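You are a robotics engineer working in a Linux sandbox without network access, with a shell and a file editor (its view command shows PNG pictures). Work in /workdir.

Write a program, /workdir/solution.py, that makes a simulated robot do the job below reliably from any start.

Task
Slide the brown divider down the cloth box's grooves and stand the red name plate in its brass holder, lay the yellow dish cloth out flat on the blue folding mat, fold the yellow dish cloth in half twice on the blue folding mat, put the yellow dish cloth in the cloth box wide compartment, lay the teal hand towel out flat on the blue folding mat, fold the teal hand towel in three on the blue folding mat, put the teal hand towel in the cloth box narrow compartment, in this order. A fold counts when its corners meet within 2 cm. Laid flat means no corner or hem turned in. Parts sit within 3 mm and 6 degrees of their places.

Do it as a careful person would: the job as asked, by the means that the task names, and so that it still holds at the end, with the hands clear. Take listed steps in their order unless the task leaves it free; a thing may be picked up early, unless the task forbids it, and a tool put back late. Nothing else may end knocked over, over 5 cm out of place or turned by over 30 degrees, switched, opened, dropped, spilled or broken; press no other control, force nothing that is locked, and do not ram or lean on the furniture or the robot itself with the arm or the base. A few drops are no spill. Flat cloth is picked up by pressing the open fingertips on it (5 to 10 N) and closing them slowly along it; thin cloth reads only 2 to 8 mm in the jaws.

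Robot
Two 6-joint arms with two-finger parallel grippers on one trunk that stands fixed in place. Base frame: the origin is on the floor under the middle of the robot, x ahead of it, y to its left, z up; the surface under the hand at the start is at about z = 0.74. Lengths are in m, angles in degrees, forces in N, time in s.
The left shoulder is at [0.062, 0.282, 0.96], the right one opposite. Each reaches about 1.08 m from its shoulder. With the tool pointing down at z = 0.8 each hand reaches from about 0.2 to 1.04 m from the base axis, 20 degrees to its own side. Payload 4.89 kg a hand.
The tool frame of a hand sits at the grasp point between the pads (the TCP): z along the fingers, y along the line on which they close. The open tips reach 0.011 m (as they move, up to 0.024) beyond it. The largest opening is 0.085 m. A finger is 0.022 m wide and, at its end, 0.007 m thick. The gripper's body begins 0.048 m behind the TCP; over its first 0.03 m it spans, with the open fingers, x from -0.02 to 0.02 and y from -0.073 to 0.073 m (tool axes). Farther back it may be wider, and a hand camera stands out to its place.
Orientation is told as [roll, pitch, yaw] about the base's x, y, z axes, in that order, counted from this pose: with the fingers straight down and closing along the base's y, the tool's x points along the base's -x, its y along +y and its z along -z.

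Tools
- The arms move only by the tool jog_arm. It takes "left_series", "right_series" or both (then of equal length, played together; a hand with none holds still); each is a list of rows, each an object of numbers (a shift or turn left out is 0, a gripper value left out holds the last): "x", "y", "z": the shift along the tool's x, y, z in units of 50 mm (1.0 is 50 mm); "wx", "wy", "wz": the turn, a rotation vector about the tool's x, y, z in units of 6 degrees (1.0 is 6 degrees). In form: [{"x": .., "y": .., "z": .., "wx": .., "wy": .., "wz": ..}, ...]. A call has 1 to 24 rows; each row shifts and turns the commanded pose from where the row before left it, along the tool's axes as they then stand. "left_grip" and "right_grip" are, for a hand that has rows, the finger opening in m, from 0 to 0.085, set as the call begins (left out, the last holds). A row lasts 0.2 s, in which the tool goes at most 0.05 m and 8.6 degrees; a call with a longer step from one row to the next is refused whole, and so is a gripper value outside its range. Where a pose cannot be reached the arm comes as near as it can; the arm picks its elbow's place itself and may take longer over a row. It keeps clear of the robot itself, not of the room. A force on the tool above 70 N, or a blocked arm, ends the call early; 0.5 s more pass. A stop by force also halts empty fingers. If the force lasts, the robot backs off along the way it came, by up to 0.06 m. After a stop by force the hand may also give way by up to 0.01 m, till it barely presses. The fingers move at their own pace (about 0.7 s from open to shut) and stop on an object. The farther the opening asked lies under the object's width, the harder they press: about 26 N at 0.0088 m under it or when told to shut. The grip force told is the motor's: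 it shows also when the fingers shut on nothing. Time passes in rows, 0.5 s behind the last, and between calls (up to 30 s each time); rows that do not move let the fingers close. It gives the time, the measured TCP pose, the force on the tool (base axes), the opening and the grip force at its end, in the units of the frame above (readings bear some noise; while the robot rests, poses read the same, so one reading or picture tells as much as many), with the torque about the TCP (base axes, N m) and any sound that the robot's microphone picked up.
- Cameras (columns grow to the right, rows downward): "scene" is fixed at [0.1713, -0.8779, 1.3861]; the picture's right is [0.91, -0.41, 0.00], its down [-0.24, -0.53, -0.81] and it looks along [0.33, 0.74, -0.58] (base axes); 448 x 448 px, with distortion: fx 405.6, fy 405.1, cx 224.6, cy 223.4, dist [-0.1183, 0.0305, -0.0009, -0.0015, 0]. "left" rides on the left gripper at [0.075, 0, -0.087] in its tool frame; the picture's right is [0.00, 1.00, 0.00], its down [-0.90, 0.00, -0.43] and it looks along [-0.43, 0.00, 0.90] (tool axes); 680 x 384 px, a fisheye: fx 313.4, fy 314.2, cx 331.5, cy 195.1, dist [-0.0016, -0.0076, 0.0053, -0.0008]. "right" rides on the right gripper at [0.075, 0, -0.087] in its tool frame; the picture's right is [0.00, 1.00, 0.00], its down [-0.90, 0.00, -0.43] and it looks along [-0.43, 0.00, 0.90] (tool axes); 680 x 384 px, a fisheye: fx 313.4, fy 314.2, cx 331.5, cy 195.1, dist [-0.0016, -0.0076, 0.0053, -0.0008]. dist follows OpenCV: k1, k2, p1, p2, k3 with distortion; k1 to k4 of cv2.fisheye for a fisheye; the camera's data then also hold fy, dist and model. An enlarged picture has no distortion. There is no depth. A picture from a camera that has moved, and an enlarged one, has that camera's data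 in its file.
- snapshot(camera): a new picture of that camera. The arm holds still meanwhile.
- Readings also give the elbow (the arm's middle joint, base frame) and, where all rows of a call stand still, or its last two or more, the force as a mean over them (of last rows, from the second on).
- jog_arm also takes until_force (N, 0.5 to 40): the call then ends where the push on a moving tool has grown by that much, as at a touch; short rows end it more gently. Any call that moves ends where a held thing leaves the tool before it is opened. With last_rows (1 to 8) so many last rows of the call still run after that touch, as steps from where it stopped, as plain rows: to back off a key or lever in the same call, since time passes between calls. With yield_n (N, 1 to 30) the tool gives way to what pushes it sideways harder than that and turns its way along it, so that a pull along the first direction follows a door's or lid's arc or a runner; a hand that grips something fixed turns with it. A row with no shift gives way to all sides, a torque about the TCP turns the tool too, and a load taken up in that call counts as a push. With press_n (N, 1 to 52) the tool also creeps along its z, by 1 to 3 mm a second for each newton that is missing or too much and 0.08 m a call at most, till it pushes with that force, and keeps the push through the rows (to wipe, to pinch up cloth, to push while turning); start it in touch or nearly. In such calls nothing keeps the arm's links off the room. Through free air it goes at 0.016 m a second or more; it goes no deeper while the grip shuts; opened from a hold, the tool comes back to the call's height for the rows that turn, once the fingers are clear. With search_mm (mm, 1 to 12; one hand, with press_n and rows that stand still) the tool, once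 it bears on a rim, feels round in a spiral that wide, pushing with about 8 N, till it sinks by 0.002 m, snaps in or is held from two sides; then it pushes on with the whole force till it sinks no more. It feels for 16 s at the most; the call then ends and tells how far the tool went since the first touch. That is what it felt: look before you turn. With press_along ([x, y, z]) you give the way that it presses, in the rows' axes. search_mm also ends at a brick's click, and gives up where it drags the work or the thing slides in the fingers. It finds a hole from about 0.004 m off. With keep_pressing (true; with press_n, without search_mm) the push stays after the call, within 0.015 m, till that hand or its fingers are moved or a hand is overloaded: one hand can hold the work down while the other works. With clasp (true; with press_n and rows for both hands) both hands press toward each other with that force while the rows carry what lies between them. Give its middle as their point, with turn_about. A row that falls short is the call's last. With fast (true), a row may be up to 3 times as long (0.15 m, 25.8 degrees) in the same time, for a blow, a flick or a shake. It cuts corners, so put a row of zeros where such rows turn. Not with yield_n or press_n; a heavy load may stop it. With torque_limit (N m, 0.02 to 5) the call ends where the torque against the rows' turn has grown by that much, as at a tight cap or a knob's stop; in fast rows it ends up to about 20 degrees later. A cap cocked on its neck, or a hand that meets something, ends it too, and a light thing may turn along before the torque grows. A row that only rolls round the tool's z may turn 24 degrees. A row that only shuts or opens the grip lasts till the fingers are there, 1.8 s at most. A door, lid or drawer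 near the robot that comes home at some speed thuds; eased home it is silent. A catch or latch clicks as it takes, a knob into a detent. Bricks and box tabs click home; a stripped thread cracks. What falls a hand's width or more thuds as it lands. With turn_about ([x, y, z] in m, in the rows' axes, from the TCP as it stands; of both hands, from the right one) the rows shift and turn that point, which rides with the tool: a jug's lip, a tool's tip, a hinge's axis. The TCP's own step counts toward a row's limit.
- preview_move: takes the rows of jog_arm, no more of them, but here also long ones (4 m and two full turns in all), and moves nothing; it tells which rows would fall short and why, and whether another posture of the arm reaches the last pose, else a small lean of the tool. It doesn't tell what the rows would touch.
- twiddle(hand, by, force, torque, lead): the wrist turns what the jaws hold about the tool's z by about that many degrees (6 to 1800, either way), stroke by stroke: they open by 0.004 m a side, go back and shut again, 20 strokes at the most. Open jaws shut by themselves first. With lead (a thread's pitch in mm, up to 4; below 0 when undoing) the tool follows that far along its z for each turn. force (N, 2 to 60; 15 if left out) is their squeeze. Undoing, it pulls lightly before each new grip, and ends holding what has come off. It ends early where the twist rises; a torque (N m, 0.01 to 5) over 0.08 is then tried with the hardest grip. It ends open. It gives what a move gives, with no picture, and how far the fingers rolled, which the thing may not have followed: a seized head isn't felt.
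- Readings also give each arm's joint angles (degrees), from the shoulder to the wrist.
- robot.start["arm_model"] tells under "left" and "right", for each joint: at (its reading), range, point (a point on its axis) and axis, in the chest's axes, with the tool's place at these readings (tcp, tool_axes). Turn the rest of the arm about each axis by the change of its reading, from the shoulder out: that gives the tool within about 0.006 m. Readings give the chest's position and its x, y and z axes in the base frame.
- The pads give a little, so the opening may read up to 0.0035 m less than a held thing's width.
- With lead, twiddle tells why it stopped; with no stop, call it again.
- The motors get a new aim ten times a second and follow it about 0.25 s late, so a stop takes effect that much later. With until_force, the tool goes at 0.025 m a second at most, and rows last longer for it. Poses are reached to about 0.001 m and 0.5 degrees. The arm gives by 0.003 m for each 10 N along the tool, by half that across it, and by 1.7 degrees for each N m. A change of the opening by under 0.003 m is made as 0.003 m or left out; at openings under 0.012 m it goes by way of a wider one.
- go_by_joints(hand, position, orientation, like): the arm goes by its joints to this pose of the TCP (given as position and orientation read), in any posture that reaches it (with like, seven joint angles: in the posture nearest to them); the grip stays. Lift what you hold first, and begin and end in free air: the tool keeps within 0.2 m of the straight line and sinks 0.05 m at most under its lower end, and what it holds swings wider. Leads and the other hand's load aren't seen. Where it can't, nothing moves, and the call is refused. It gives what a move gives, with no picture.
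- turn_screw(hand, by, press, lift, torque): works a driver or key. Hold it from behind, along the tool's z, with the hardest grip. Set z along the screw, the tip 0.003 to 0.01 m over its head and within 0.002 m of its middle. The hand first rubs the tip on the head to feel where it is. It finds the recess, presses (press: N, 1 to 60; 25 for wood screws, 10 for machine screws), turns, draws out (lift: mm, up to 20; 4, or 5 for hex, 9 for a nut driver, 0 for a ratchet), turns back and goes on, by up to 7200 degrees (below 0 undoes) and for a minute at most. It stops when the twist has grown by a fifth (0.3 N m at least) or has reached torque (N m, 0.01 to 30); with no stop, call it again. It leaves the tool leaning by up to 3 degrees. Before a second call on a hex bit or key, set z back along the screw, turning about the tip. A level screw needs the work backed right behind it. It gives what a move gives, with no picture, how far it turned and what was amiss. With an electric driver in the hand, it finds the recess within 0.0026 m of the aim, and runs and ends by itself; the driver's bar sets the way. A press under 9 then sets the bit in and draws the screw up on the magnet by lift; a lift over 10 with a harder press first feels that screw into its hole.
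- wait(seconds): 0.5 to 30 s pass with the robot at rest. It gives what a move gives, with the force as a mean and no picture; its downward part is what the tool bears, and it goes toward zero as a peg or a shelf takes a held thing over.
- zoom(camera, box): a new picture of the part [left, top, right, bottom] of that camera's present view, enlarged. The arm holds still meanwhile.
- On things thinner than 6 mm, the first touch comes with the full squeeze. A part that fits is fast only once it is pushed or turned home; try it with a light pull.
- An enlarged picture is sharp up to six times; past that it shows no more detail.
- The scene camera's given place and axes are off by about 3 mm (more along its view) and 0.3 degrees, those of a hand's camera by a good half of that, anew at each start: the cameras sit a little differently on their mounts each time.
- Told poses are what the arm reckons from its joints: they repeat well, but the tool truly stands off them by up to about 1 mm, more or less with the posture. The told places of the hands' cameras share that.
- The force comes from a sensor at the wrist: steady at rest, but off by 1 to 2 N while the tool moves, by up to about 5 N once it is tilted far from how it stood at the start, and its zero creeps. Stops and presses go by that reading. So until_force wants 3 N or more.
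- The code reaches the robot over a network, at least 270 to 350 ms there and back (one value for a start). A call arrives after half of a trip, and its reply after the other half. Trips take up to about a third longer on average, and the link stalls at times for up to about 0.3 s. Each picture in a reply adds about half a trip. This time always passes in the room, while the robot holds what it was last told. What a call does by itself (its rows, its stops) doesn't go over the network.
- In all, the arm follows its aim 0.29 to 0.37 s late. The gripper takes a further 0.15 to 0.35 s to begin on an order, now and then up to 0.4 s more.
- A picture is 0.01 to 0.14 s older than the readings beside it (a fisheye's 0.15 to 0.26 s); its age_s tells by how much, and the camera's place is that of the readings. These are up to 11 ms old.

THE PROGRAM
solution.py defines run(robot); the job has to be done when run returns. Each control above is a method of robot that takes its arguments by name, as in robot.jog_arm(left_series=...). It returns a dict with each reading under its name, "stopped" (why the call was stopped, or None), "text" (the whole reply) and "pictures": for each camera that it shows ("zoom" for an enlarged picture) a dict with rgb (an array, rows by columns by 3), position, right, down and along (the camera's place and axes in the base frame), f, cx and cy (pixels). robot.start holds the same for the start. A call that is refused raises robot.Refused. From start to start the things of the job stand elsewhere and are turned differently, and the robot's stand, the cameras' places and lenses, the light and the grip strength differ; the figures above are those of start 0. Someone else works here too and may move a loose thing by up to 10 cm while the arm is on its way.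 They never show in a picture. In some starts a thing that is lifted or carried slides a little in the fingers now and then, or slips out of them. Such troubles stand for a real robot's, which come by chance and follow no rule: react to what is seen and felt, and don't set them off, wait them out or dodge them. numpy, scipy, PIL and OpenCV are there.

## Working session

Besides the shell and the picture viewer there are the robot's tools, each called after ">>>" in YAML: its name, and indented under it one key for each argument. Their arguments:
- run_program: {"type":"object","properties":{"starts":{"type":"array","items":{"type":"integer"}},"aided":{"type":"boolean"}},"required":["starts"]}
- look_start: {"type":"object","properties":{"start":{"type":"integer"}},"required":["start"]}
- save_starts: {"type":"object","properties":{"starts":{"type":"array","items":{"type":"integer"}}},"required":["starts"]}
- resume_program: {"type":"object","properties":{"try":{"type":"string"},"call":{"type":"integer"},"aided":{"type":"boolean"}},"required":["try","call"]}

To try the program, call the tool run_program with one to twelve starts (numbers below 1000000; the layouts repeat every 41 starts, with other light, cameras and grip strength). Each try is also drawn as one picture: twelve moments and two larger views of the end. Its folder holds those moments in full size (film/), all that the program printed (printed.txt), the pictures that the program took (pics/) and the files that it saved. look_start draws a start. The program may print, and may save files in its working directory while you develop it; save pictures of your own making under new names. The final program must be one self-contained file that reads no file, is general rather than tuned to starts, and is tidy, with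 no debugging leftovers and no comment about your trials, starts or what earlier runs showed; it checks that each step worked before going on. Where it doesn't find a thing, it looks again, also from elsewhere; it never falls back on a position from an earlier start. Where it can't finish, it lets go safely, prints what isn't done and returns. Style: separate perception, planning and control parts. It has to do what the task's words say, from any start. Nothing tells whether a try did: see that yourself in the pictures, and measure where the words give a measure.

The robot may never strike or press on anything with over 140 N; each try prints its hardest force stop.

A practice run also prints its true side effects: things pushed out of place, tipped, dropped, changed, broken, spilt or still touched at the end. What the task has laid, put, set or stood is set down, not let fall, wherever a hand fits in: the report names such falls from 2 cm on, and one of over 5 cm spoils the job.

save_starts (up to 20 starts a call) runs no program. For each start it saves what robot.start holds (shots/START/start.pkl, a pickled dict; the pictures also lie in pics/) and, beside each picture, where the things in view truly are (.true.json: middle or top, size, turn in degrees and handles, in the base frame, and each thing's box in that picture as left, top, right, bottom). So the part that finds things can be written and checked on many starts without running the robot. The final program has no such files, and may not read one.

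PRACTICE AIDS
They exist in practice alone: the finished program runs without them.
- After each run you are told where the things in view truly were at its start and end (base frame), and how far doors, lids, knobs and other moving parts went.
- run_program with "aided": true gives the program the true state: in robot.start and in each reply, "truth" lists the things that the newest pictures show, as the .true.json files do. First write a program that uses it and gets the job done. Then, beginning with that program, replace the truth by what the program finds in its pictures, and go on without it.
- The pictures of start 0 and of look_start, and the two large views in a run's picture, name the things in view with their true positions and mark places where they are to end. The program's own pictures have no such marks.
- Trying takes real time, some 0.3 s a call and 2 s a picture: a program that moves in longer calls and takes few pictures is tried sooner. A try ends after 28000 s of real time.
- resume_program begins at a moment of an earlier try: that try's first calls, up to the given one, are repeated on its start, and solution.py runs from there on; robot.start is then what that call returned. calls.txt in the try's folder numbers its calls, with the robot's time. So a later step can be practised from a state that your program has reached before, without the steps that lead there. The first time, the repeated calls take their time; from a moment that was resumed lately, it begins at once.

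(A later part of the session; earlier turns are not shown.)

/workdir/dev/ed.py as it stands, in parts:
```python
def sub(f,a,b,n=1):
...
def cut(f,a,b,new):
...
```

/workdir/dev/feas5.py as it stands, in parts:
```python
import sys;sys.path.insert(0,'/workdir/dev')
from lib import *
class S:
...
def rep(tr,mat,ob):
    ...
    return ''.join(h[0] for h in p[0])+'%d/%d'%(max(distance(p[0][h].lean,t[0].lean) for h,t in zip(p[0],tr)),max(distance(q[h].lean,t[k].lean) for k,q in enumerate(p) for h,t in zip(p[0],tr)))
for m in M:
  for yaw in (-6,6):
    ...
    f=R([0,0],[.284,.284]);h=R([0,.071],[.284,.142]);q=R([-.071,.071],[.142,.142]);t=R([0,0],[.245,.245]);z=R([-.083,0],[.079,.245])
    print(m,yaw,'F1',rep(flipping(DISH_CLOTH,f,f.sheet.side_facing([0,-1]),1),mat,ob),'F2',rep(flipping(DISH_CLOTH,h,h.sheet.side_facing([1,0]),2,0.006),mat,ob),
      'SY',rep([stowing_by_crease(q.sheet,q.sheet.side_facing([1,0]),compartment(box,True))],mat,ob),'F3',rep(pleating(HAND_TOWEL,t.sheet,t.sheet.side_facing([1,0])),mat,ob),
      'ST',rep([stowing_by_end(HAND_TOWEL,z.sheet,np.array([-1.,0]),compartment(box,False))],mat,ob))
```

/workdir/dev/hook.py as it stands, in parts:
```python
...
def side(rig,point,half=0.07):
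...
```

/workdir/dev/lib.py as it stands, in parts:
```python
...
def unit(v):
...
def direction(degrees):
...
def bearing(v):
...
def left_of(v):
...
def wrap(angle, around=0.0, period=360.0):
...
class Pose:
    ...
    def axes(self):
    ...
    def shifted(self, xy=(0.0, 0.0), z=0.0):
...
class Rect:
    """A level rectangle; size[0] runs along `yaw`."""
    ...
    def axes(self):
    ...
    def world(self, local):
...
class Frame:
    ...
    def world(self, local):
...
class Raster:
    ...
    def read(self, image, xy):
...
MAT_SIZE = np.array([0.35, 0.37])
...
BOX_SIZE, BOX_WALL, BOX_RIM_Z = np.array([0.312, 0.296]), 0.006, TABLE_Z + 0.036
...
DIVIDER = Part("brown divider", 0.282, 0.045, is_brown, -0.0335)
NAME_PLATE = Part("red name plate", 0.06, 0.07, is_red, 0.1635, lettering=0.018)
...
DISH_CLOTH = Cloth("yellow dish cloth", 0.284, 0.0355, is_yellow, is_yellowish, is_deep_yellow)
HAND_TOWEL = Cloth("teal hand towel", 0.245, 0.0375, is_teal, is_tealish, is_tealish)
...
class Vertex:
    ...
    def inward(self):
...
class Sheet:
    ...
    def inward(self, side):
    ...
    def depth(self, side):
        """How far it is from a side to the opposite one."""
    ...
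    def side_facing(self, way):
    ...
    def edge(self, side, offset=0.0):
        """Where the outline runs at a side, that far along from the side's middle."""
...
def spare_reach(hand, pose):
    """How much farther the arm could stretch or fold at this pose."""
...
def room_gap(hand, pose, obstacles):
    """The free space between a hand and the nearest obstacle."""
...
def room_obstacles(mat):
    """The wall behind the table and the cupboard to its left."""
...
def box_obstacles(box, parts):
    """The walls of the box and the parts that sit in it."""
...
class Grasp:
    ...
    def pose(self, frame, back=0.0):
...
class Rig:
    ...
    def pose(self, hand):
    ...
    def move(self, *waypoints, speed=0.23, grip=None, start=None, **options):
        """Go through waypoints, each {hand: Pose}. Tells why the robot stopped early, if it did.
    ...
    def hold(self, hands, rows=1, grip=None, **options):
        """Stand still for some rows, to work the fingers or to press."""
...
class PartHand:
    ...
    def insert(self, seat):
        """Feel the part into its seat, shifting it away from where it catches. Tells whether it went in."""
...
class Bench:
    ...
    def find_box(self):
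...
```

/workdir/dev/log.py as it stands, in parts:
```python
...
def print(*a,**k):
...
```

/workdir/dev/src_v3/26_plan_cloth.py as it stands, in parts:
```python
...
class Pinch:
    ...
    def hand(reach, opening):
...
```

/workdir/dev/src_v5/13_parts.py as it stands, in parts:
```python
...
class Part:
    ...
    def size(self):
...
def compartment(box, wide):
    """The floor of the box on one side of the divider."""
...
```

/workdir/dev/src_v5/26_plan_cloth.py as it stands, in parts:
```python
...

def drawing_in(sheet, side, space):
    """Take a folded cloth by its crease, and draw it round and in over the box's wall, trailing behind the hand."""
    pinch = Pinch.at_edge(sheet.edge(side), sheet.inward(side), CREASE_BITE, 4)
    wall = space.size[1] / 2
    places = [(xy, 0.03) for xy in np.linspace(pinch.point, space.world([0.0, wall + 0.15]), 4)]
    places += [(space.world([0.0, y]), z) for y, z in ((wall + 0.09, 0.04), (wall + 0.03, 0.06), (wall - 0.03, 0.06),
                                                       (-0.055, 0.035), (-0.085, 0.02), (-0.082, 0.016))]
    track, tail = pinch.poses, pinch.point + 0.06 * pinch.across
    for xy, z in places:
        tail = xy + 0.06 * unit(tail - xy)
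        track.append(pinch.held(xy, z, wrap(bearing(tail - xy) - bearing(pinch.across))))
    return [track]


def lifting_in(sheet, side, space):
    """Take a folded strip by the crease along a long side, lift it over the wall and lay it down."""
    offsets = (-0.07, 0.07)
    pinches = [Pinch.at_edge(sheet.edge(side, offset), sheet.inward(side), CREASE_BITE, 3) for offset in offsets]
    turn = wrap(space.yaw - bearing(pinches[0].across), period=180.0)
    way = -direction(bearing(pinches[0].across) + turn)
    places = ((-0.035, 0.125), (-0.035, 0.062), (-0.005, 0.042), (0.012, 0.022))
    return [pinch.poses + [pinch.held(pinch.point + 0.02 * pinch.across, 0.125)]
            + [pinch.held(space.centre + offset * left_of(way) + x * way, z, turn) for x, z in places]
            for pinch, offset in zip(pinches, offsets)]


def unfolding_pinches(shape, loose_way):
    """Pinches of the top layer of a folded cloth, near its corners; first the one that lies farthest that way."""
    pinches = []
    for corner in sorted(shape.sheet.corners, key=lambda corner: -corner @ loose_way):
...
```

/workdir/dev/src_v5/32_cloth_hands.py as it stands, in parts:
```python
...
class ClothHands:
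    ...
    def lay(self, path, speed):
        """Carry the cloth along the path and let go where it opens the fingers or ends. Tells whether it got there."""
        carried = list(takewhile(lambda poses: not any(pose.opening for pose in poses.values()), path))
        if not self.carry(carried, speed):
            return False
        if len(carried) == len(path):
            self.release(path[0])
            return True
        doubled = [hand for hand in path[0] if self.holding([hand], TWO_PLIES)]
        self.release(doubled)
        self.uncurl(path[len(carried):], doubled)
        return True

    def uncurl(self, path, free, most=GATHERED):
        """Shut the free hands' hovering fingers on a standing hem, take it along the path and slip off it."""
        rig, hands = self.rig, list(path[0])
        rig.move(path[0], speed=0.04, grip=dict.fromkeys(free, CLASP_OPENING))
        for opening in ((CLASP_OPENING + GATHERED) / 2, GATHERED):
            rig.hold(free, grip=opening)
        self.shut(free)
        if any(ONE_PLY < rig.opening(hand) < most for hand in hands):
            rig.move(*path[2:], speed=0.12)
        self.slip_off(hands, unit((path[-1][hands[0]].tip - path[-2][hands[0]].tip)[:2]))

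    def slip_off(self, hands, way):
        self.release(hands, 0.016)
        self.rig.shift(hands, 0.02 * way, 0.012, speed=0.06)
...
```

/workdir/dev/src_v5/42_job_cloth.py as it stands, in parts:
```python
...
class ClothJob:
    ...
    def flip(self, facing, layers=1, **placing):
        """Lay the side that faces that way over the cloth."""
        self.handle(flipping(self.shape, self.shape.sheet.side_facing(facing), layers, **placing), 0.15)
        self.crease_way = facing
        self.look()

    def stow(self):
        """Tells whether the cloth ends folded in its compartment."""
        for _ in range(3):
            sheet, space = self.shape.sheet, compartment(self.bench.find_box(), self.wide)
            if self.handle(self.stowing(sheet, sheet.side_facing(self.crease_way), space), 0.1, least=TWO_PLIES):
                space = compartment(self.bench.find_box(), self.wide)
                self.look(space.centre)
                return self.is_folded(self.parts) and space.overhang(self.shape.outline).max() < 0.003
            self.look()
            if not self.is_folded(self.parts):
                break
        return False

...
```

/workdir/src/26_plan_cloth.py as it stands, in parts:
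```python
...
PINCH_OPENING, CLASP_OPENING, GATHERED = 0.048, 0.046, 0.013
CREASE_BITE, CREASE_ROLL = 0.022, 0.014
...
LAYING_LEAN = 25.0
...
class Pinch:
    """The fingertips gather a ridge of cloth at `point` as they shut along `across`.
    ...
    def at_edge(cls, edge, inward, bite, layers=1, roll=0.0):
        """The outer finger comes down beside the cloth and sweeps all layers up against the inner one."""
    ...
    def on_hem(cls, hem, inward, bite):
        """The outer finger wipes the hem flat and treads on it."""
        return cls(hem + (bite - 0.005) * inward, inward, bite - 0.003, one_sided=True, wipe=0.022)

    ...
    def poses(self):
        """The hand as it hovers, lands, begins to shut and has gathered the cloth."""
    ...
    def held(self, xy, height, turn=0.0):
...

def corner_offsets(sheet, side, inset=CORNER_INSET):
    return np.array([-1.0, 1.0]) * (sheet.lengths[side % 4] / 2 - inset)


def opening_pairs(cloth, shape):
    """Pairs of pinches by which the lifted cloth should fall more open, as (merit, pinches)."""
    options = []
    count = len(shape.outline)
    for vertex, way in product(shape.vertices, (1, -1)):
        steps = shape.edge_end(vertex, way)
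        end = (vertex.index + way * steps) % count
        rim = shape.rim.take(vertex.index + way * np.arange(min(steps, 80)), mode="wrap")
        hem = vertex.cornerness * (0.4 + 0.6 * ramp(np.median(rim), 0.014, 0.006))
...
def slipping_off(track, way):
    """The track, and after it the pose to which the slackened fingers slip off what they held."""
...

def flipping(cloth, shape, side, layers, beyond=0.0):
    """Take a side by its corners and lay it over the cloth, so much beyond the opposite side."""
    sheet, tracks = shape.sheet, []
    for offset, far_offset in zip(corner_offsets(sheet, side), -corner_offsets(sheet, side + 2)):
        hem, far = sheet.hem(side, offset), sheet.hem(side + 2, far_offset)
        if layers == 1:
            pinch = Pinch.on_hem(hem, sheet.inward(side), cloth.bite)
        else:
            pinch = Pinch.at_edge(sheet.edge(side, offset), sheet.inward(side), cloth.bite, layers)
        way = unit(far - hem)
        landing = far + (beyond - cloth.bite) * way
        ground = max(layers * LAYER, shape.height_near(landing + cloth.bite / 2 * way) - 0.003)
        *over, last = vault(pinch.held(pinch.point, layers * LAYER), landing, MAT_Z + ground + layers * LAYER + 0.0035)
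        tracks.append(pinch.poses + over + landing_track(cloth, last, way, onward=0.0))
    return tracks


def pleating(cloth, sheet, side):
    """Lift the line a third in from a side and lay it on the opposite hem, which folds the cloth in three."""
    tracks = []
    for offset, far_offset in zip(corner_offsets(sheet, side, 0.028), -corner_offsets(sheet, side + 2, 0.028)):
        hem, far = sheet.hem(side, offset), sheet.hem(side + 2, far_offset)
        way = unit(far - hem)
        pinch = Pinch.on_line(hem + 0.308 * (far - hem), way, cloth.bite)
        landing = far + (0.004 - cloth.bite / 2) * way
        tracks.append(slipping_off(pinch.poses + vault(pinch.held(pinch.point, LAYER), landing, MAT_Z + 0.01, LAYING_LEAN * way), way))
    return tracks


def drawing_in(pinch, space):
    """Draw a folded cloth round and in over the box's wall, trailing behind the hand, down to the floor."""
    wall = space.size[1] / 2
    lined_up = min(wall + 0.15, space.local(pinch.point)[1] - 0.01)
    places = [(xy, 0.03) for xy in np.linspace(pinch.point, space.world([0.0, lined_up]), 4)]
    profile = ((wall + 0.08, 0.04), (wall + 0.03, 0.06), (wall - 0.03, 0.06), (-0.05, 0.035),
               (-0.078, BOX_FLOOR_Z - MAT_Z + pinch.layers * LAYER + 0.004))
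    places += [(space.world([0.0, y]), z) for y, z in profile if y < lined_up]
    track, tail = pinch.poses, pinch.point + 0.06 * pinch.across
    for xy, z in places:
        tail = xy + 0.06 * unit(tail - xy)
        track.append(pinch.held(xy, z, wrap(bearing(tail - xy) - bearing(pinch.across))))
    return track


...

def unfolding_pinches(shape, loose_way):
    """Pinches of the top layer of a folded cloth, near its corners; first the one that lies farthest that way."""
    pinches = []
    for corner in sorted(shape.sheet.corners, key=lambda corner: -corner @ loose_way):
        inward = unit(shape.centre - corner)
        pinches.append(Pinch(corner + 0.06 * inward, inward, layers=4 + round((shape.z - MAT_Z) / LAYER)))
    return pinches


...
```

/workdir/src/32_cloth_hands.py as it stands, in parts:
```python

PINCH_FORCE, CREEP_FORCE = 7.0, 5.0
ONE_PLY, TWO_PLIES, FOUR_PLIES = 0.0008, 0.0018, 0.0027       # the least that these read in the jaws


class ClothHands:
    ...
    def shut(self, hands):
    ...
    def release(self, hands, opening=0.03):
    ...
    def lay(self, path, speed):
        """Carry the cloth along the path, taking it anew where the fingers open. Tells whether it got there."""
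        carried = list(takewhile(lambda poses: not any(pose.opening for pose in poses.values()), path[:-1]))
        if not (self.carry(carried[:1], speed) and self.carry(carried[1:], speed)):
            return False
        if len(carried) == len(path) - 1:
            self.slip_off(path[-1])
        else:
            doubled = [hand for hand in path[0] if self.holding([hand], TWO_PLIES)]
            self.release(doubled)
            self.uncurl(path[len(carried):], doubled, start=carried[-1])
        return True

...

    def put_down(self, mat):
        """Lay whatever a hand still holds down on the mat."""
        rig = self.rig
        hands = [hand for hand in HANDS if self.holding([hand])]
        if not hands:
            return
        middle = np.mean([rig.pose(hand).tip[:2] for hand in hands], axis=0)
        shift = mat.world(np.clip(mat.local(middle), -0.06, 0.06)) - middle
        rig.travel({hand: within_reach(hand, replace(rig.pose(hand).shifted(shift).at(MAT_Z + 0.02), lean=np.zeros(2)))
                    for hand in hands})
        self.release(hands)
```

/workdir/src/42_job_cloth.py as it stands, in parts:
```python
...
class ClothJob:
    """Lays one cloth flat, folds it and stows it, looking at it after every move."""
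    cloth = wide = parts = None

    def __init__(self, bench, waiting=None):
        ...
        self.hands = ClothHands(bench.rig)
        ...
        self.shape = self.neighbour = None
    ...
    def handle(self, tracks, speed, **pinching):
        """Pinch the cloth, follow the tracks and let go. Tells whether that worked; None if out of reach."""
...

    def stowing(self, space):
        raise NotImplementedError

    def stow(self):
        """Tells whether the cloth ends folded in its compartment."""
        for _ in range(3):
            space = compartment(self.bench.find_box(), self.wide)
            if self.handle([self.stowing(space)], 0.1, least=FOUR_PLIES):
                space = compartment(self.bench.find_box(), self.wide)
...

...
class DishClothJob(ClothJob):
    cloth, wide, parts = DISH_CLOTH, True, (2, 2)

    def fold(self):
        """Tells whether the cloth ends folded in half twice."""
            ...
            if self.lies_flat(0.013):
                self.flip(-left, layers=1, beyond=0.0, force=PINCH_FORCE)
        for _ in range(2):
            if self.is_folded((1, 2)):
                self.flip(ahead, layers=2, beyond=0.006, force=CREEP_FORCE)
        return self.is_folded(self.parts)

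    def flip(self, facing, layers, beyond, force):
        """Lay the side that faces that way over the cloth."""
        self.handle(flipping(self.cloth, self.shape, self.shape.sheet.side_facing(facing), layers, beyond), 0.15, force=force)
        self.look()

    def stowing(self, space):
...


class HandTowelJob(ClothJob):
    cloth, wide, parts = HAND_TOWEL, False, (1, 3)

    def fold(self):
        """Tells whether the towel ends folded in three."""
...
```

```bash
cd /workdir && python3 dev/cl.py runs/070_start7/log.txt 10 30 | cut -c1-200; python3 dev/cl.py runs/069_start5/log.txt 10 56 | cut -c1-200; python3 dev/looks.py 4 400 runs/069_start5 runs/070_start7; python3 - <<'EOF'
import cv2,glob,numpy as np
m=cv2.imread('/tmp/m.png');s=[cv2.resize(cv2.imread(f),(400,400)) for f in sorted(glob.glob('/workdir/runs/069*/shot*')+glob.glob('/workdir/runs/070*/shot*'))]
cv2.imwrite('/tmp/m.png',np.vstack([m,np.hstack(s)]))
EOF
```

```text
#11 l 404 -201 18.7 F1 o32.8 r 652 -198 17.3 F1 o32.3 | 386,-241,11 669,-238,1 669,48,1 387,43,11
#12 l 403 -221 4.7 F1 o32.8 r 653 -219 4.4 F1 o32.3 | 386,-241,10 669,-238,1 669,48,1 387,43,11
#13P l 404 -222 0.8 F8 o32.8 r 653 -219 0.5 F7 o32.8 | 382,-241,1 669,-238,1 669,48,1 387,43,11
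#14P l 404 -220 1.2 F6 o27.2 r 653 -218 0.8 F9 o27.2 | 382,-240,1 670,-235,1 669,48,1 387,43,11
#15P l 404 -217 1.6 F7 o22.7 r 654 -215 1.3 F8 o22.7 | 383,-235,1 670,-230,1 669,48,1 387,43,11
#16P l 404 -214 1.9 F7 o17.6 r 654 -212 1.5 F7 o17.6 | 383,-229,1 670,-225,0 669,48,1 387,43,11
#17P l 404 -210 1.9 F8 o13.1 r 653 -208 1.5 F8 o13.1 | 385,-223,1 669,-218,0 669,48,1 387,43,11
#18 l 404 -209 1.7 F8 o2.9 r 653 -207 1.5 F8 o2.4 | 384,-210,1 667,-213,1 669,48,1 387,43,11
NOTE l2.9/r2.4
#19 l 403 -131 66.1 F0 o1.6 r 652 -129 65.4 F0 o2.4 | 383,-132,62 656,-140,55 669,48,1 387,43,11
#20 l 404 8 7.4 F2 o1.6 r 652 10 6.3 F1 o2.4 | 384,7,4 656,-4,4 669,48,1 384,43,8
#21 r 652 10 6.5 F1 o30.4 | 384,7,4 659,-13,4 669,48,1 384,43,8
#22 l 404 23 6.6 F2 o1.6 r 652 24 5.5 F1 o46.4 | 384,21,4 657,-10,4 669,48,1 383,43,4
#23 r 652 25 5.5 F1 o29.1 | 384,21,4 656,-6,4 669,48,1 383,43,4
#24 r 652 25 5.6 F1 o13.1 | 384,21,4 656,2,4 669,48,1 383,43,4
#25 r 652 25 6.4 F3 o1.9 | 384,21,4 656,12,9 669,48,1 383,43,4
NOTE r1.9
#26 l 406 32 16.0 F1 o1.6 r 652 34 15.1 F2 o1.9 | 385,30,14 654,18,12 669,48,1 384,43,8
#27 l 406 32 16.3 F1 o15.7 r 652 34 14.9 F2 o16.0 | 383,20,12 661,14,10 669,48,1 384,43,7
#11 l 710 97 7.3 F0 o39.6 r 712 -91 8.2 F1 o39.6 | 541,-123,1 540,122,2 782,123,11 783,-117,12
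#12P l 710 97 0.5 F8 o40.3 r 712 -91 0.1 F10 o40.3 | 541,-123,1 540,122,2 783,123,10 784,-117,12
#13P l 707 96 1.1 F9 o33.6 r 708 -92 0.9 F8 o32.9 | 542,-123,1 543,123,2 778,123,11 773,-119,13
#14P l 704 96 1.6 F8 o26.4 r 706 -93 1.5 F7 o23.5 | 542,-123,1 543,123,2 770,123,11 770,-120,13
#15P l 701 96 2.2 F6 o17.3 r 701 -93 2.0 F7 o18.5 | 542,-123,1 543,123,2 766,122,11 762,-120,13
#16P l 695 96 2.7 F1 o13.7 r 696 -93 2.3 F1 o10.3 | 542,-123,1 543,123,2 759,123,11 753,-120,13
#17 l 695 96 2.7 F-1 o2.4 r 696 -93 2.5 F1 o1.9 | 542,-123,1 543,123,2 752,125,10 753,-119,13
NOTE l2.4/r1.9
#18 l 645 95 46.2 F-1 o2.4 r 647 -94 46.4 F-0 o1.9 | 542,-123,1 543,123,2 678,125,1 681,-121,1
#19 l 556 93 9.5 F-1 o2.4 r 557 -96 9.1 F-1 o1.9 | 541,-123,1 543,123,3 610,123,16 608,-122,23
#20 l 556 93 9.5 F-1 o16.1 r 557 -96 9.3 F-1 o16.1 | 541,-123,1 543,123,1 610,123,16 608,-122,23
#21 l 538 93 21.5 F-1 o16.1 r 539 -96 22.2 F-1 o16.1 | 542,-123,1 543,123,1 610,122,16 608,-122,23
NOTE STOW
#37P r 567 -109 -0.1 F2 o45.1 | 541,-123,1 543,123,1 610,122,16 608,-122,23
#39P r 567 -104 0.2 F6 o37.7 | 542,-123,1 543,123,1 610,122,16 610,-122,21
#40P r 567 -98 1.2 F6 o28.3 | 546,-112,1 543,123,1 610,122,15 612,-116,23
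#41P r 567 -94 2.0 F8 o17.3 | 546,-98,1 543,123,1 610,122,15 608,-115,21
#42P r 567 -89 2.4 F6 o11.3 | 546,-94,6 543,123,1 610,122,15 603,-110,24
#43 r 566 -89 2.4 F6 o10.8 | 546,-94,6 543,123,1 610,122,15 604,-110,25
NOTE r10.8
#44 r 566 -90 28.1 F0 o10.8 | 547,-94,29 543,123,1 610,122,15 607,-108,46
#45 r 582 -406 11.6 F0 o10.8 | 528,-249,6 631,-151,54 580,-204,36 624,-423,26
#46 r 582 -406 11.6 F-0 o29.5 | 528,-249,5 631,-152,56 580,-205,35 624,-428,15
#47 r 583 -421 10.4 F0 o46.8 | 528,-249,5 631,-153,56 580,-205,35 626,-428,11
#48 r 583 -421 10.5 F0 o29.5 | 528,-249,5 632,-154,57 580,-204,35 627,-430,10
#49 r 583 -421 10.6 F1 o12.7 | 528,-251,5 629,-168,63 594,-201,25 625,-435,10
#50 r 583 -421 10.8 F1 o1.9 | 528,-256,5 638,-179,59 598,-210,23 619,-445,17
NOTE r1.9
#51 r 583 -432 21.4 F0 o1.9 | 528,-270,5 626,-191,34 598,-219,19 613,-451,36
#52 r 582 -432 21.4 F0 o16.1 | 528,-270,5 626,-191,34 597,-220,19 616,-456,20
#53 r 582 -450 33.1 F0 o15.6 | 528,-272,5 625,-193,34 597,-221,19 617,-458,20
```

View /tmp/m.png

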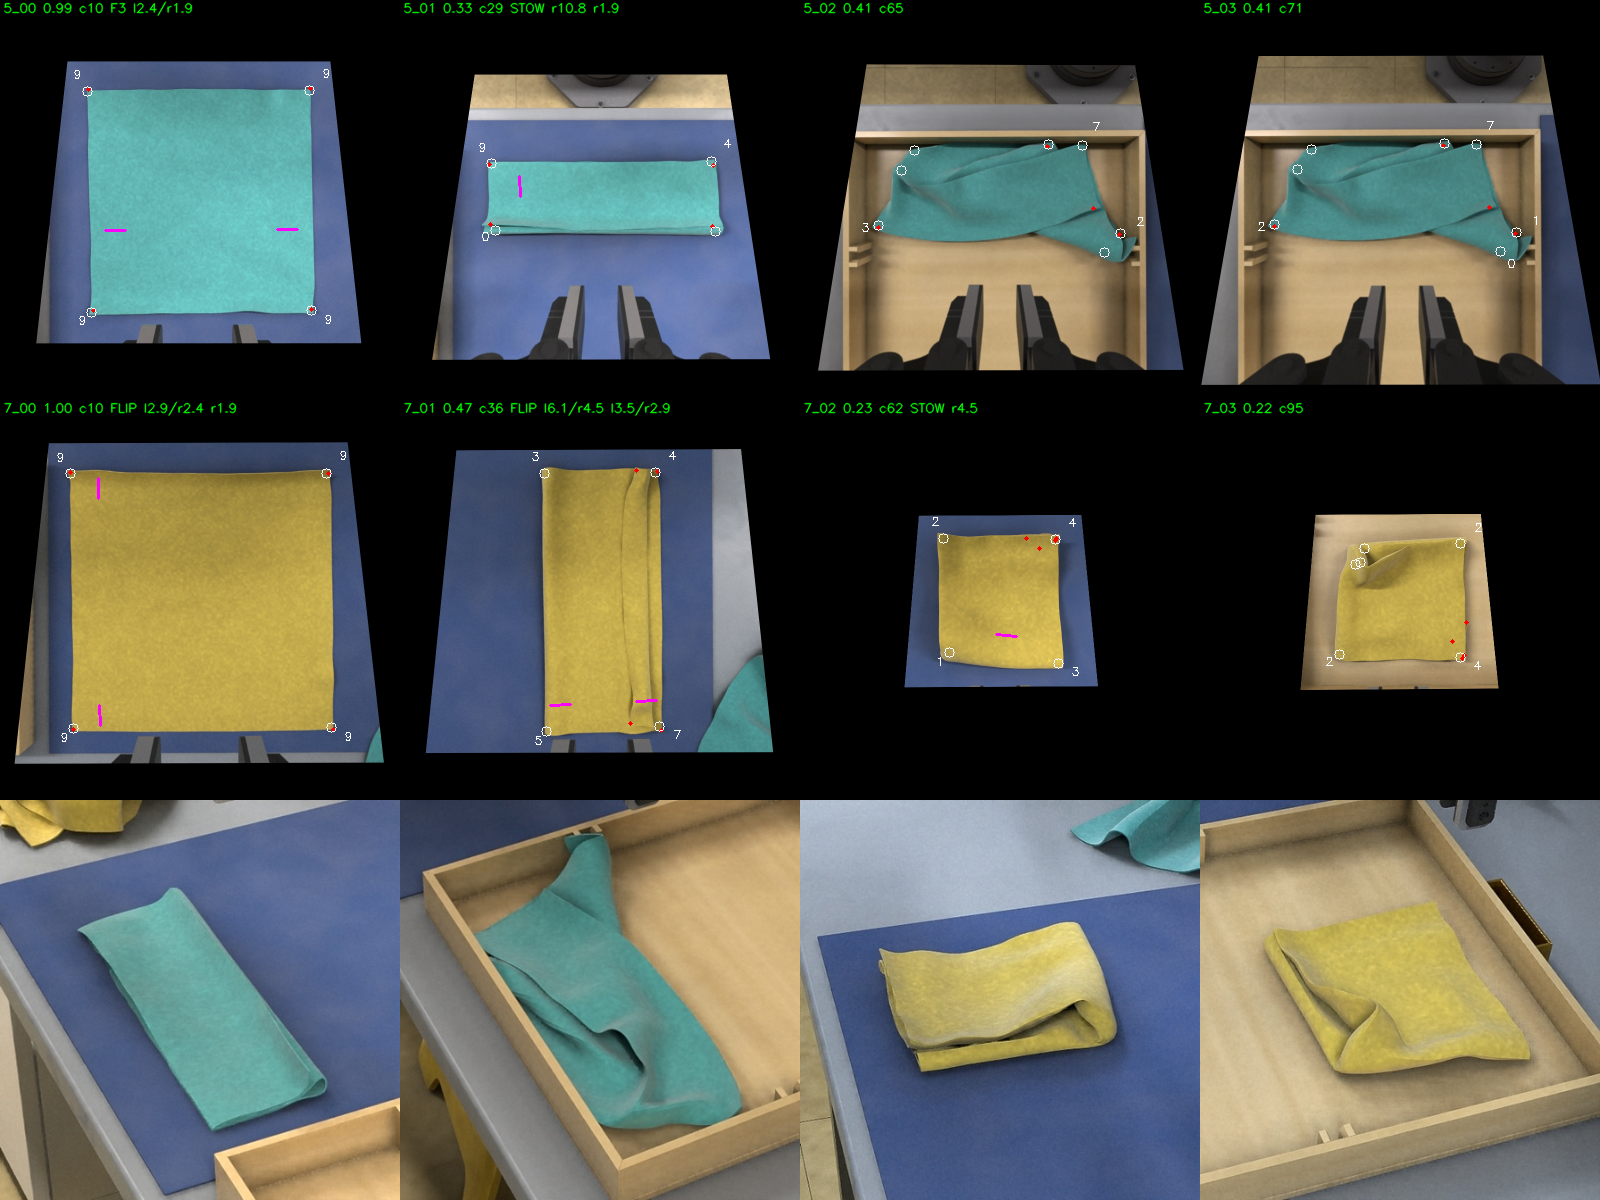

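```bash
cd /workdir && python3 dev/sumlog.py runs/063_start* | grep -A1 -E "^==| F1" | grep -v "^--" | cut -c1-130; sed -n '/class DishClothJob/,/class Hand/p' dev/src_v4/42_job_cloth.py;  grep -n "def curled_side" -A10 dev/src_v4/16_cloth.py
```

```text
== runs/063_start11
   (+5) 5 y c210 1.013 [283 286 287 289] sd 2.0  top 16 F1 l2.6/r2.6
   6 y c230 0.503 [283 143 287 143] sd 3.0 H 13/12 top 20 F2 l3.8/r6.4
   (+19) 28 y c622 1.002 [280 288 284 288] sd 2.0  top 18 F1 l2.6/r1.9
   29 y c641 0.533 [283 135 304 163] sd 14.0 H 35/36 top 16 F2 l0.0/r3.2 !FAIL
== runs/063_start13
   (+5) 5 y c203 1.017 [285 289 285 288] sd 2.0  top 12 F1 l2.4/r2.9
   6 y c220 0.505 [290 140 290 144] sd 3.0 H 22/11 top 17 F2 l4.3/r7.2
   (+1) 10 y c291 1.016 [285 288 290 283] sd 2.0  top 13 F1 l2.9/r1.9
   11 y c308 0.497 [287 145 281 141] sd 3.0 H 22/17 top 25 F2 l7.6/r8.9
== runs/063_start14
   (+15) 15 y c385 0.996 [285 284 280 287] sd 4.0  top 17 F1 l4.4/r1.9
   16 y c402 0.490 [283 141 275 144] sd 3.0 H 21/16 top 20 F2 l3.3/r3.3
   (+13) 32 y c730 0.972 [280 279 273 290] sd 4.0  top 17 F1 l3.3/r2.2
   33 y c747 0.499 [283 142 282 143] sd 4.0 H 17/13 top 19 F2 l2.2/r3.0 !FAIL
== runs/063_start17
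   (+2) 2 y c152 0.990 [287 282 276 287] sd 5.0  top 14 F1 l3.1/r4.4
   3 y c169 0.476 [284 123 287 148] sd 5.0 H 2/8 top 24 F2 l3.9/r6.5
   (+6) 13 y c384 0.994 [290 285 281 278] sd 3.0  top 14 F1 l3.9/r2.3
   14 y c402 0.492 [284 141 278 143] sd 3.0 H 4/11 top 20 F2 l4.7/r6.0
== runs/063_start18
   (+3) 3 y c189 1.006 [286 289 282 282] sd 2.0  top 15 F1 l3.2/r4.8
   4 y c206 0.501 [282 143 284 142] sd 2.0 H 2/12 top 21 F2 l8.0/r4.8
== runs/063_start19
   Stopped: the red name plate does not sit in its place. Not done: standing the red name plate in its holder; fo
== runs/063_start20
   (+5) 5 y c219 0.989 [279 278 286 289] sd 5.0  top 15 F1 l7.2/r2.0
   6 y c236 0.494 [282 136 286 145] sd 5.0 H 14/18 top 18 F2 l6.0/r3.2
== runs/063_start21
   (+5) 5 y c207 1.005 [286 277 287 290] sd 2.0  top 12 F1 l2.5/r3.5
   6 y c225 0.507 [286 143 286 143] sd 2.0 H 9/9 top 14 F2 l3.2/r4.5
== runs/063_start22
   (+2) 2 y c158 0.966 [279 282 277 279] sd 1.0  top 12 F1 l2.8/r2.4
   3 y c175 0.506 [283 143 286 144] sd 2.0 H 14/4 top 16 F2 l4.4/r3.2
   (+1) 9 y c306 1.004 [284 286 284 286] sd 2.0  top 14 F1 l2.0/r2.4
   10 y c324 0.500 [283 142 285 142] sd 2.0 H 22/9 top 17 F2 l5.2/r5.2
== runs/063_start23
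   (+3) 3 t c151 0.417 [87 193 168 213] sd 33.0  top 39 CLEAR r2.9
== runs/063_start4
   (+7) 7 y c292 1.013 [286 288 286 286] sd 5.0  top 17 F1 l3.2/r4.0
   8 y c310 0.504 [283 144 286 141] sd 2.0 H 17/5 top 16 F2 l4.8/r6.1
== runs/063_start6
   (+7) 7 y c258 1.008 [285 286 285 287] sd 2.0  top 16 F1 l2.9/r2.0
   8 y c275 0.470 [284 123 289 144] sd 4.0 H 17/20 top 23 F2 l4.0/r7.5
   (+8) 23 y c535 0.983 [284 282 276 286] sd 3.0  top 15 F1 l2.9/r2.0
   24 y c552 0.497 [279 143 282 143] sd 2.0 H 12/11 top 16 F2 l2.3/r4.0 !FAIL
class DishClothJob(ClothJob):
    cloth, wide, stowing, parts = DISH_CLOTH, True, staticmethod(drawing_in), (2, 2)

    def fold(self):
        """Tells whether the cloth ends folded in half twice."""
        ahead, self.crease_way = self.site.axes[0], -self.site.axes[1]
        self.loose_way = -self.crease_way
        for _ in range(2):
            if self.lies_flat(0.013):
                self.make_fold(halving(self.shape.sheet, self.site.centre, self.crease_way), self.crease_way)
        before_box = self.site.world([np.clip(self.site.local(compartment(self.bench.box, self.wide).centre)[0], -0.07, 0.07), 0.0])
        for _ in range(3):
            if self.is_folded((1, 2)):
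                tracks = quartering(self.shape.sheet, self.shape.curled_side(ahead) + 2, before_box, self.crease_way)
                self.loose_way = unit((tracks[0][-1].tip - tracks[1][-1].tip)[:2]) - self.crease_way
                self.make_fold(tracks, None, least=FOUR_PLIES)
        return self.is_folded(self.parts)


class HandTowelJob(ClothJob):
128:    def curled_side(self, axis):
129-        """Of the two sides that face along an axis, the one whose corners stand higher."""
130-        return max((self.sheet.side_facing(axis), self.sheet.side_facing(-axis)),
131-                   key=lambda side: self.corner_height(side) + self.corner_height(side + 1))
132-
133-    def edge_end(self, vertex, way):
134-        """Steps from a vertex to where the outline next kinks, in or out."""
135-        turn = self.turn.take(vertex.index + way * np.arange(len(self.seen) // 2), mode="wrap")
136-        kinks = np.flatnonzero((turn[15:] > 28.0) | (turn[15:] < -22.0)) + 15
137-        if not len(kinks):
138-            return len(turn)
```

```bash
cd /workdir && python3 - <<'EOF'
import sys;sys.path.insert(0,'dev')
from ed import *
f='26_plan_cloth.py'
cut(f,"def corner_offsets","def opening_pairs",'''def facing_offsets(sheet, side, insets):
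    """For both ends of a side: the offset from its middle, and that of the place across from it on the opposite side."""
    return [(end * (sheet.lengths[side] / 2 - inset), -end * (sheet.lengths[side - 2] / 2 - inset)) for end, inset in zip((-1, 1), insets)]


''')
sub(f,"def flipping(cloth, shape, side, layers, beyond=0.0):","def flipping(cloth, shape, side, layers, insets, beyond=0.0, tread=False):")
sub(f,"zip(corner_offsets(sheet, side), -corner_offsets(sheet, side + 2)):","facing_offsets(sheet, side, insets):")
sub(f,"        if layers == 1:\n","        if tread:\n")
sub(f,"zip(corner_offsets(sheet, side, 0.028), -corner_offsets(sheet, side + 2, 0.028)):","facing_offsets(sheet, side, (0.028, 0.028)):")
sub(f,"inward, bite - 0.003, one_sided=True, wipe","inward, bite - 0.001, one_sided=True, wipe")
cut(f,"def drawing_in","def unfolding_pinches",'''def drawing_in(sheet, side, space):
    """Take a folded cloth by its crease, and draw it round and in over the box's wall, trailing behind the hand."""
    pinch = Pinch.at_edge(sheet.edge(side), sheet.inward(side), CREASE_BITE, 4, CREASE_ROLL)
    wall, way = space.size[1] / 2, -space.axes[1]
    places = [(xy, 0.03) for xy in np.linspace(pinch.point, space.world([0.0, wall + 0.15]), 4)]
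    places += [(space.world([0.0, y]), z) for y, z in ((wall + 0.09, 0.04), (wall + 0.03, 0.06), (wall - 0.03, 0.06),
                                                       (-0.05, 0.035), (-0.078, 0.013))]
    track, tail = pinch.poses, pinch.point + 0.06 * pinch.across
    for xy, z in places:
        tail = xy + 0.06 * unit(tail - xy)
        track.append(pinch.held(xy, z, wrap(bearing(tail - xy) - bearing(pinch.across))))
    return slipping_off(track[:-1] + [replace(track[-1], lean=LAYING_LEAN * way)], way)


def lifting_in(sheet, side, space):
    """Take a pleated strip by its thick side, lift it, and draw it in crosswise over the wall, which keeps its layers together."""
    offsets = (-0.085, 0.085)
    bite = float(np.clip(sheet.depth(side) - 0.053, 0.02, 0.028))
    pinches = [Pinch.at_edge(sheet.edge(side, offset), sheet.inward(side), bite, 3) for offset in offsets]
    turn = wrap(space.yaw - bearing(pinches[0].across), period=180.0)
    way = -direction(bearing(pinches[0].across) + turn)
    places = ((-0.07, 0.125), (-0.07, 0.085), (-0.03, 0.06), (0.005, 0.045), (0.028, 0.014))
    tracks = [pinch.poses + [pinch.held(pinch.point + 0.03 * pinch.across, 0.125)]
              + [pinch.held(space.centre + offset * left_of(way) + x * way, z, turn) for x, z in places]
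              for pinch, offset in zip(pinches, offsets)]
    return [track + [replace(track[-1].shifted(-0.006 * way, 0.03), opening=0.026)] for track in tracks]


''')
f='32_cloth_hands.py'
cut(f,"            doubled = [hand","    def put_down",'''            self.release(path[0])
            self.uncurl(path[len(carried):], start=carried[-1])
        return True

    def uncurl(self, path, most=GATHERED, start=None):
        """Shut the hovering fingers on a standing hem, take it along the path and slip off it."""
        rig, hands = self.rig, list(path[0])
        rig.move(path[0], speed=0.04, grip=CLASP_OPENING, start=start)
        for opening in ((CLASP_OPENING + GATHERED) / 2, GATHERED):
            rig.hold(hands, grip=opening)
        self.shut(hands)
        if any(ONE_PLY < rig.opening(hand) < most for hand in hands):
            rig.move(*path[2:-1], speed=0.12)
        self.slip_off({hand: replace(rig.pose(hand), tip=rig.pose(hand).tip + path[-1][hand].tip - path[-2][hand].tip) for hand in hands})

    def slip_off(self, poses):
        self.release(poses, SLACK)
        self.rig.move(poses, speed=0.06, grip={hand: max(pose.opening, SLACK) for hand, pose in poses.items()})

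''')
sub(f,"PINCH_FORCE, CREEP_FORCE = 7.0, 5.0\n","PINCH_FORCE, CREEP_FORCE = 7.0, 5.0\nSLACK = 0.016\n")
f='42_job_cloth.py'
sub(f,"self.handle([self.stowing(space)], 0.1, least=FOUR_PLIES)","self.handle(self.stowing(sheet, sheet.side_facing(self.site.axes[0]), space), 0.1, least=self.least_stowed)")
sub(f,"            space = compartment(self.bench.find_box(), self.wide)\n            if","            sheet, space = self.shape.sheet, compartment(self.bench.find_box(), self.wide)\n            if")
cut(f,"    def stowing(self, space):\n        raise","    def stow(","")
sub(f,"cloth = wide = parts = None","cloth = wide = parts = stowing = least_stowed = None")
sub(f,"    cloth, wide, parts = DISH_CLOTH, True, (2, 2)\n","    cloth, wide, parts = DISH_CLOTH, True, (2, 2)\n    stowing, least_stowed = staticmethod(drawing_in), FOUR_PLIES\n")
sub(f,"    cloth, wide, parts = HAND_TOWEL, False, (1, 3)\n","    cloth, wide, parts = HAND_TOWEL, False, (1, 3)\n    stowing, least_stowed = staticmethod(lifting_in), TWO_PLIES\n")
sub(f,"layers=1, beyond=0.0, force=PINCH_FORCE)","layers=1, insets=(0.03, 0.03))")
sub(f,"layers=2, beyond=0.006, force=CREEP_FORCE)","layers=2, insets=(0.012, 0.03), beyond=0.006)")
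sub(f,"def flip(self, facing, layers, beyond, force):","def flip(self, facing, **placing):")
sub(f,"layers, beyond), 0.15, force=force)","**placing), 0.15)")
cut(f,"\n    def stowing(self, space):\n        return stowing_by_crease","\n\nclass HandTowelJob","")
cut(f,"\n    def stowing(self, space):\n        return stowing_by_end",None,"")
EOF
sed -i 's/side_facing(\[0,-1\]),1)/side_facing([0,-1]),1,(.03,.03))/; s/,2,0.006)/,2,(.012,.03),0.006)/; s/rep(\[stowing_by_crease(q.sheet,q.sheet.side_facing(\[1,0\]),compartment(box,True))\]/rep([drawing_in(q.sheet,q.sheet.side_facing([1,0]),compartment(box,True))]/; s/rep(\[stowing_by_end(HAND_TOWEL,z.sheet,np.array(\[-1.,0\]),compartment(box,False))\]/rep(lifting_in(z.sheet,z.sheet.side_facing([1,0]),compartment(box,False))/' dev/feas5.py
python3 - <<'EOF'
import sys;sys.path.insert(0,'/workdir/dev')
from ed import *
sub('26_plan_cloth.py',"    return slipping_off(track[:-1] + [replace(track[-1], lean=LAYING_LEAN * way)], way)","    return [slipping_off(track[:-1] + [replace(track[-1], lean=LAYING_LEAN * way)], way)]")
EOF
sed -i 's/rep(\[drawing_in(q.sheet,q.sheet.side_facing(\[1,0\]),compartment(box,True))\]/rep(drawing_in(q.sheet,q.sheet.side_facing([1,0]),compartment(box,True))/' dev/feas5.py
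dev/build.sh; python3 dev/feas5.py; tail -40 src/42_job_cloth.py; sed -n 1,44p src/13_parts.py
```

```text
built
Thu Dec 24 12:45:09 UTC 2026
(0.52, -0.13) -6 F1 NONE F2 rl6/6 SY r0/0 F3 rl0/0 ST NONE
(0.52, -0.13) 6 F1 NONE F2 rl6/6 SY r0/0 F3 rl0/4 ST NONE
(0.52, -0.08) -6 F1 NONE F2 rl6/6 SY r0/0 F3 rl0/0 ST NONE
(0.52, -0.08) 6 F1 NONE F2 rl6/6 SY r0/0 F3 rl0/0 ST NONE
(0.52, 0.02) -6 F1 NONE F2 rl6/6 SY r0/0 F3 rl0/0 ST NONE
(0.52, 0.02) 6 F1 NONE F2 rl5/6 SY r0/0 F3 rl0/0 ST NONE
(0.57, -0.13) -6 F1 NONE F2 rl6/6 SY r0/0 F3 rl0/0 ST NONE
(0.57, -0.13) 6 F1 NONE F2 rl6/6 SY r0/0 F3 rl0/0 ST NONE
(0.57, 0.07) -6 F1 NONE F2 rl6/6 SY r0/0 F3 rl0/0 ST NONE
(0.57, 0.07) 6 F1 NONE F2 rl6/6 SY r0/0 F3 rl0/0 ST NONE
(0.62, -0.13) -6 F1 NONE F2 rl6/6 SY r0/0 F3 rl0/0 ST NONE
(0.62, -0.13) 6 F1 NONE F2 rl6/6 SY r0/0 F3 rl0/0 ST NONE
(0.67, -0.13) -6 F1 NONE F2 rl6/6 SY r0/0 F3 rl0/0 ST NONE
(0.67, -0.13) 6 F1 NONE F2 rl5/6 SY r0/0 F3 rl0/0 ST NONE
(0.67, 0.02) -6 F1 NONE F2 rl6/6 SY r0/0 F3 rl0/0 ST NONE
(0.67, 0.02) 6 F1 NONE F2 rl6/6 SY r0/0 F3 rl0/0 ST NONE
            if drawn is not None:
                self.look(None if drawn else self.shape.centre)
            if drawn:
                return


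class DishClothJob(ClothJob):
    cloth, wide, parts = DISH_CLOTH, True, (2, 2)
    stowing, least_stowed = staticmethod(drawing_in), FOUR_PLIES

    def fold(self):
        """Tells whether the cloth ends folded in half twice."""
        ahead, left = self.site.axes
        self.loose_way = left - ahead
        for _ in range(2):
            if self.lies_flat(0.013):
                self.flip(-left, layers=1, insets=(0.03, 0.03))
        for _ in range(2):
            if self.is_folded((1, 2)):
                self.flip(ahead, layers=2, insets=(0.012, 0.03), beyond=0.006)
        return self.is_folded(self.parts)

    def flip(self, facing, **placing):
        """Lay the side that faces that way over the cloth."""
        self.handle(flipping(self.cloth, self.shape, self.shape.sheet.side_facing(facing), **placing), 0.15)
        self.look()


class HandTowelJob(ClothJob):
    cloth, wide, parts = HAND_TOWEL, False, (1, 3)
    stowing, least_stowed = staticmethod(lifting_in), TWO_PLIES

    def fold(self):
        """Tells whether the towel ends folded in three."""
        for _ in range(2):
            if self.lies_flat(0.013):
                sheet = self.shape.sheet
                self.handle(pleating(self.cloth, sheet, sheet.side_facing(self.site.axes[0])), 0.12, force=PINCH_FORCE)
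                self.look()
        return self.is_folded(self.parts)
# =============================================================================
# Perception: the box and its parts
# =============================================================================

BOX_SIZE, BOX_WALL, BOX_RIM_Z = np.array([0.312, 0.296]), 0.006, TABLE_Z + 0.036
PART_THICKNESS = 0.006
HALF_TURNS = ((0, 0, 0), (0, 0, 180), (180, 0, 0), (0, 180, 0))


@dataclass(frozen=True)
class Part:
    """A board that is to stand on edge in the box. Its axes run through it, along it and up it."""
    name: str
    length: float
    height: float
    colour: object
    seat_offset: float        # ahead of the middle of the box
    lettering: float = 0.0    # above the middle of both faces

    @property
    def size(self):
        return np.array([PART_THICKNESS, self.length, self.height])

    def corners(self, frame):
        return frame.world(np.array(list(product((-0.5, 0.5), repeat=3))) * self.size)

    def alike(self, frame):
        """The frames in which the part looks just as in this one."""
        return [frame.moved(turn=turn) for turn in HALF_TURNS[:2 if self.lettering else 4]]

    def seat(self, box):
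        return Frame(at_height(box.world([self.seat_offset, 0.0]), BOX_FLOOR_Z + self.height / 2),
                     rotation([0.0, 0.0, box.yaw]))

    def offset(self, frame, other):
        """How far the part's corners are apart between two frames, seen from above."""
        return min(np.linalg.norm((self.corners(alike) - self.corners(other))[:, :2], axis=1).max()
                   for alike in self.alike(frame))


DIVIDER = Part("brown divider", 0.282, 0.045, is_brown, -0.0335)
NAME_PLATE = Part("red name plate", 0.06, 0.07, is_red, 0.1635, lettering=0.018)
```

>>> save_starts:
  starts: [41,48,58,63]

```text
shots/41: start.pkl, pics/000_scene.true.json, pics/000_right.true.json, pics/000_left.true.json
shots/48: start.pkl, pics/000_scene.true.json, pics/000_right.true.json, pics/000_left.true.json
shots/58: start.pkl, pics/000_scene.true.json, pics/000_right.true.json, pics/000_left.true.json
shots/63: start.pkl, pics/000_scene.true.json, pics/000_right.true.json, pics/000_left.true.json
```

```bash
cd /workdir && cat > /tmp/f.py <<'EOF'
exec(open('/workdir/dev/feas5.py').read().split('for m in M')[0])
for m in [(.52,-.13),(.57,.07),(.67,.02)]:
    mat=Rect(np.array(m),MAT_SIZE,0.);box=Rect(mat.world([0.0075,-0.35]),BOX_SIZE,0.)
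    ob=room_obstacles(mat)+box_obstacles(box,[DIVIDER,NAME_PLATE]);c=mat.world([0,-0.018]);yaw=0
    R=lambda o,s:S(Rect(c+np.array(o),np.array(s),yaw))
    f=R([0,0],[.284,.284]);z=R([-.083,0],[.079,.245])
    print(m,[rep(flipping(DISH_CLOTH,f,f.sheet.side_facing([0,-1]),1,(i,i)),mat,ob) for i in (.016,.02,.024,.028,.03)],[rep(flipping(DISH_CLOTH,f,f.sheet.side_facing([0,-1]),1,(i,i)),mat,[]) for i in (.03,)])
    tr=flipping(DISH_CLOTH,f,f.sheet.side_facing([0,-1]),1,(.03,.03))
    print([round(1000*room_gap('right',p,ob)) for p in tr[1][:5]],[round(1000*room_gap('right',replace(p,yaw=p.yaw+180),ob)) for p in tr[1][:5]])
    tr=lifting_in(z.sheet,z.sheet.side_facing([1,0]),compartment(box,False))
    for h,t in zip(('right','left'),tr): print(h,[round(1000*room_gap(h,p,ob)) for p in t],[round(1000*spare_reach(h,p)) for p in t])
EOF
python3 /tmp/f.py
```

```text
(0.52, -0.13) ['rl0/0', 'rl0/0', 'rl0/0', 'rl0/0', 'rl0/0'] ['rl0/0']
[10, 6, 6, 30, 140] [10, 6, 6, 30, 140]
right [86, 85, 85, 85, 132, 91, 51, 34, 41, 2, 11] [186, 186, 186, 185, 173, 109, 85, 109, 135, 149, 151]
left [150, 150, 150, 151, 181, 91, 51, 34, 41, 2, 11] [283, 284, 284, 285, 295, 37, 45, 34, 22, 15, 14]
(0.57, 0.07) ['rl0/0', 'rl0/0', 'rl0/0', 'rl0/0', 'rl0/0'] ['rl0/0']
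[10, 6, 6, 30, 140] [10, 6, 6, 30, 140]
right [86, 85, 85, 85, 132, 91, 51, 34, 41, 2, 11] [314, 315, 315, 316, 320, 127, 105, 133, 162, 178, 179]
left [244, 242, 242, 242, 269, 91, 51, 34, 41, 2, 11] [277, 276, 276, 275, 258, 194, 204, 188, 171, 161, 161]
(0.67, 0.02) ['rl1/1', 'rl0/0', 'rl0/0', 'rl0/0', 'rl0/0'] ['rl0/0']
[10, 6, 6, 30, 140] [10, 6, 6, 30, 140]
right [86, 85, 85, 85, 132, 91, 51, 34, 41, 2, 11] [260, 261, 261, 262, 285, 213, 197, 228, 259, 277, 276]
left [244, 242, 242, 242, 265, 91, 51, 34, 41, 2, 11] [262, 263, 263, 264, 288, 101, 109, 90, 71, 59, 60]
```

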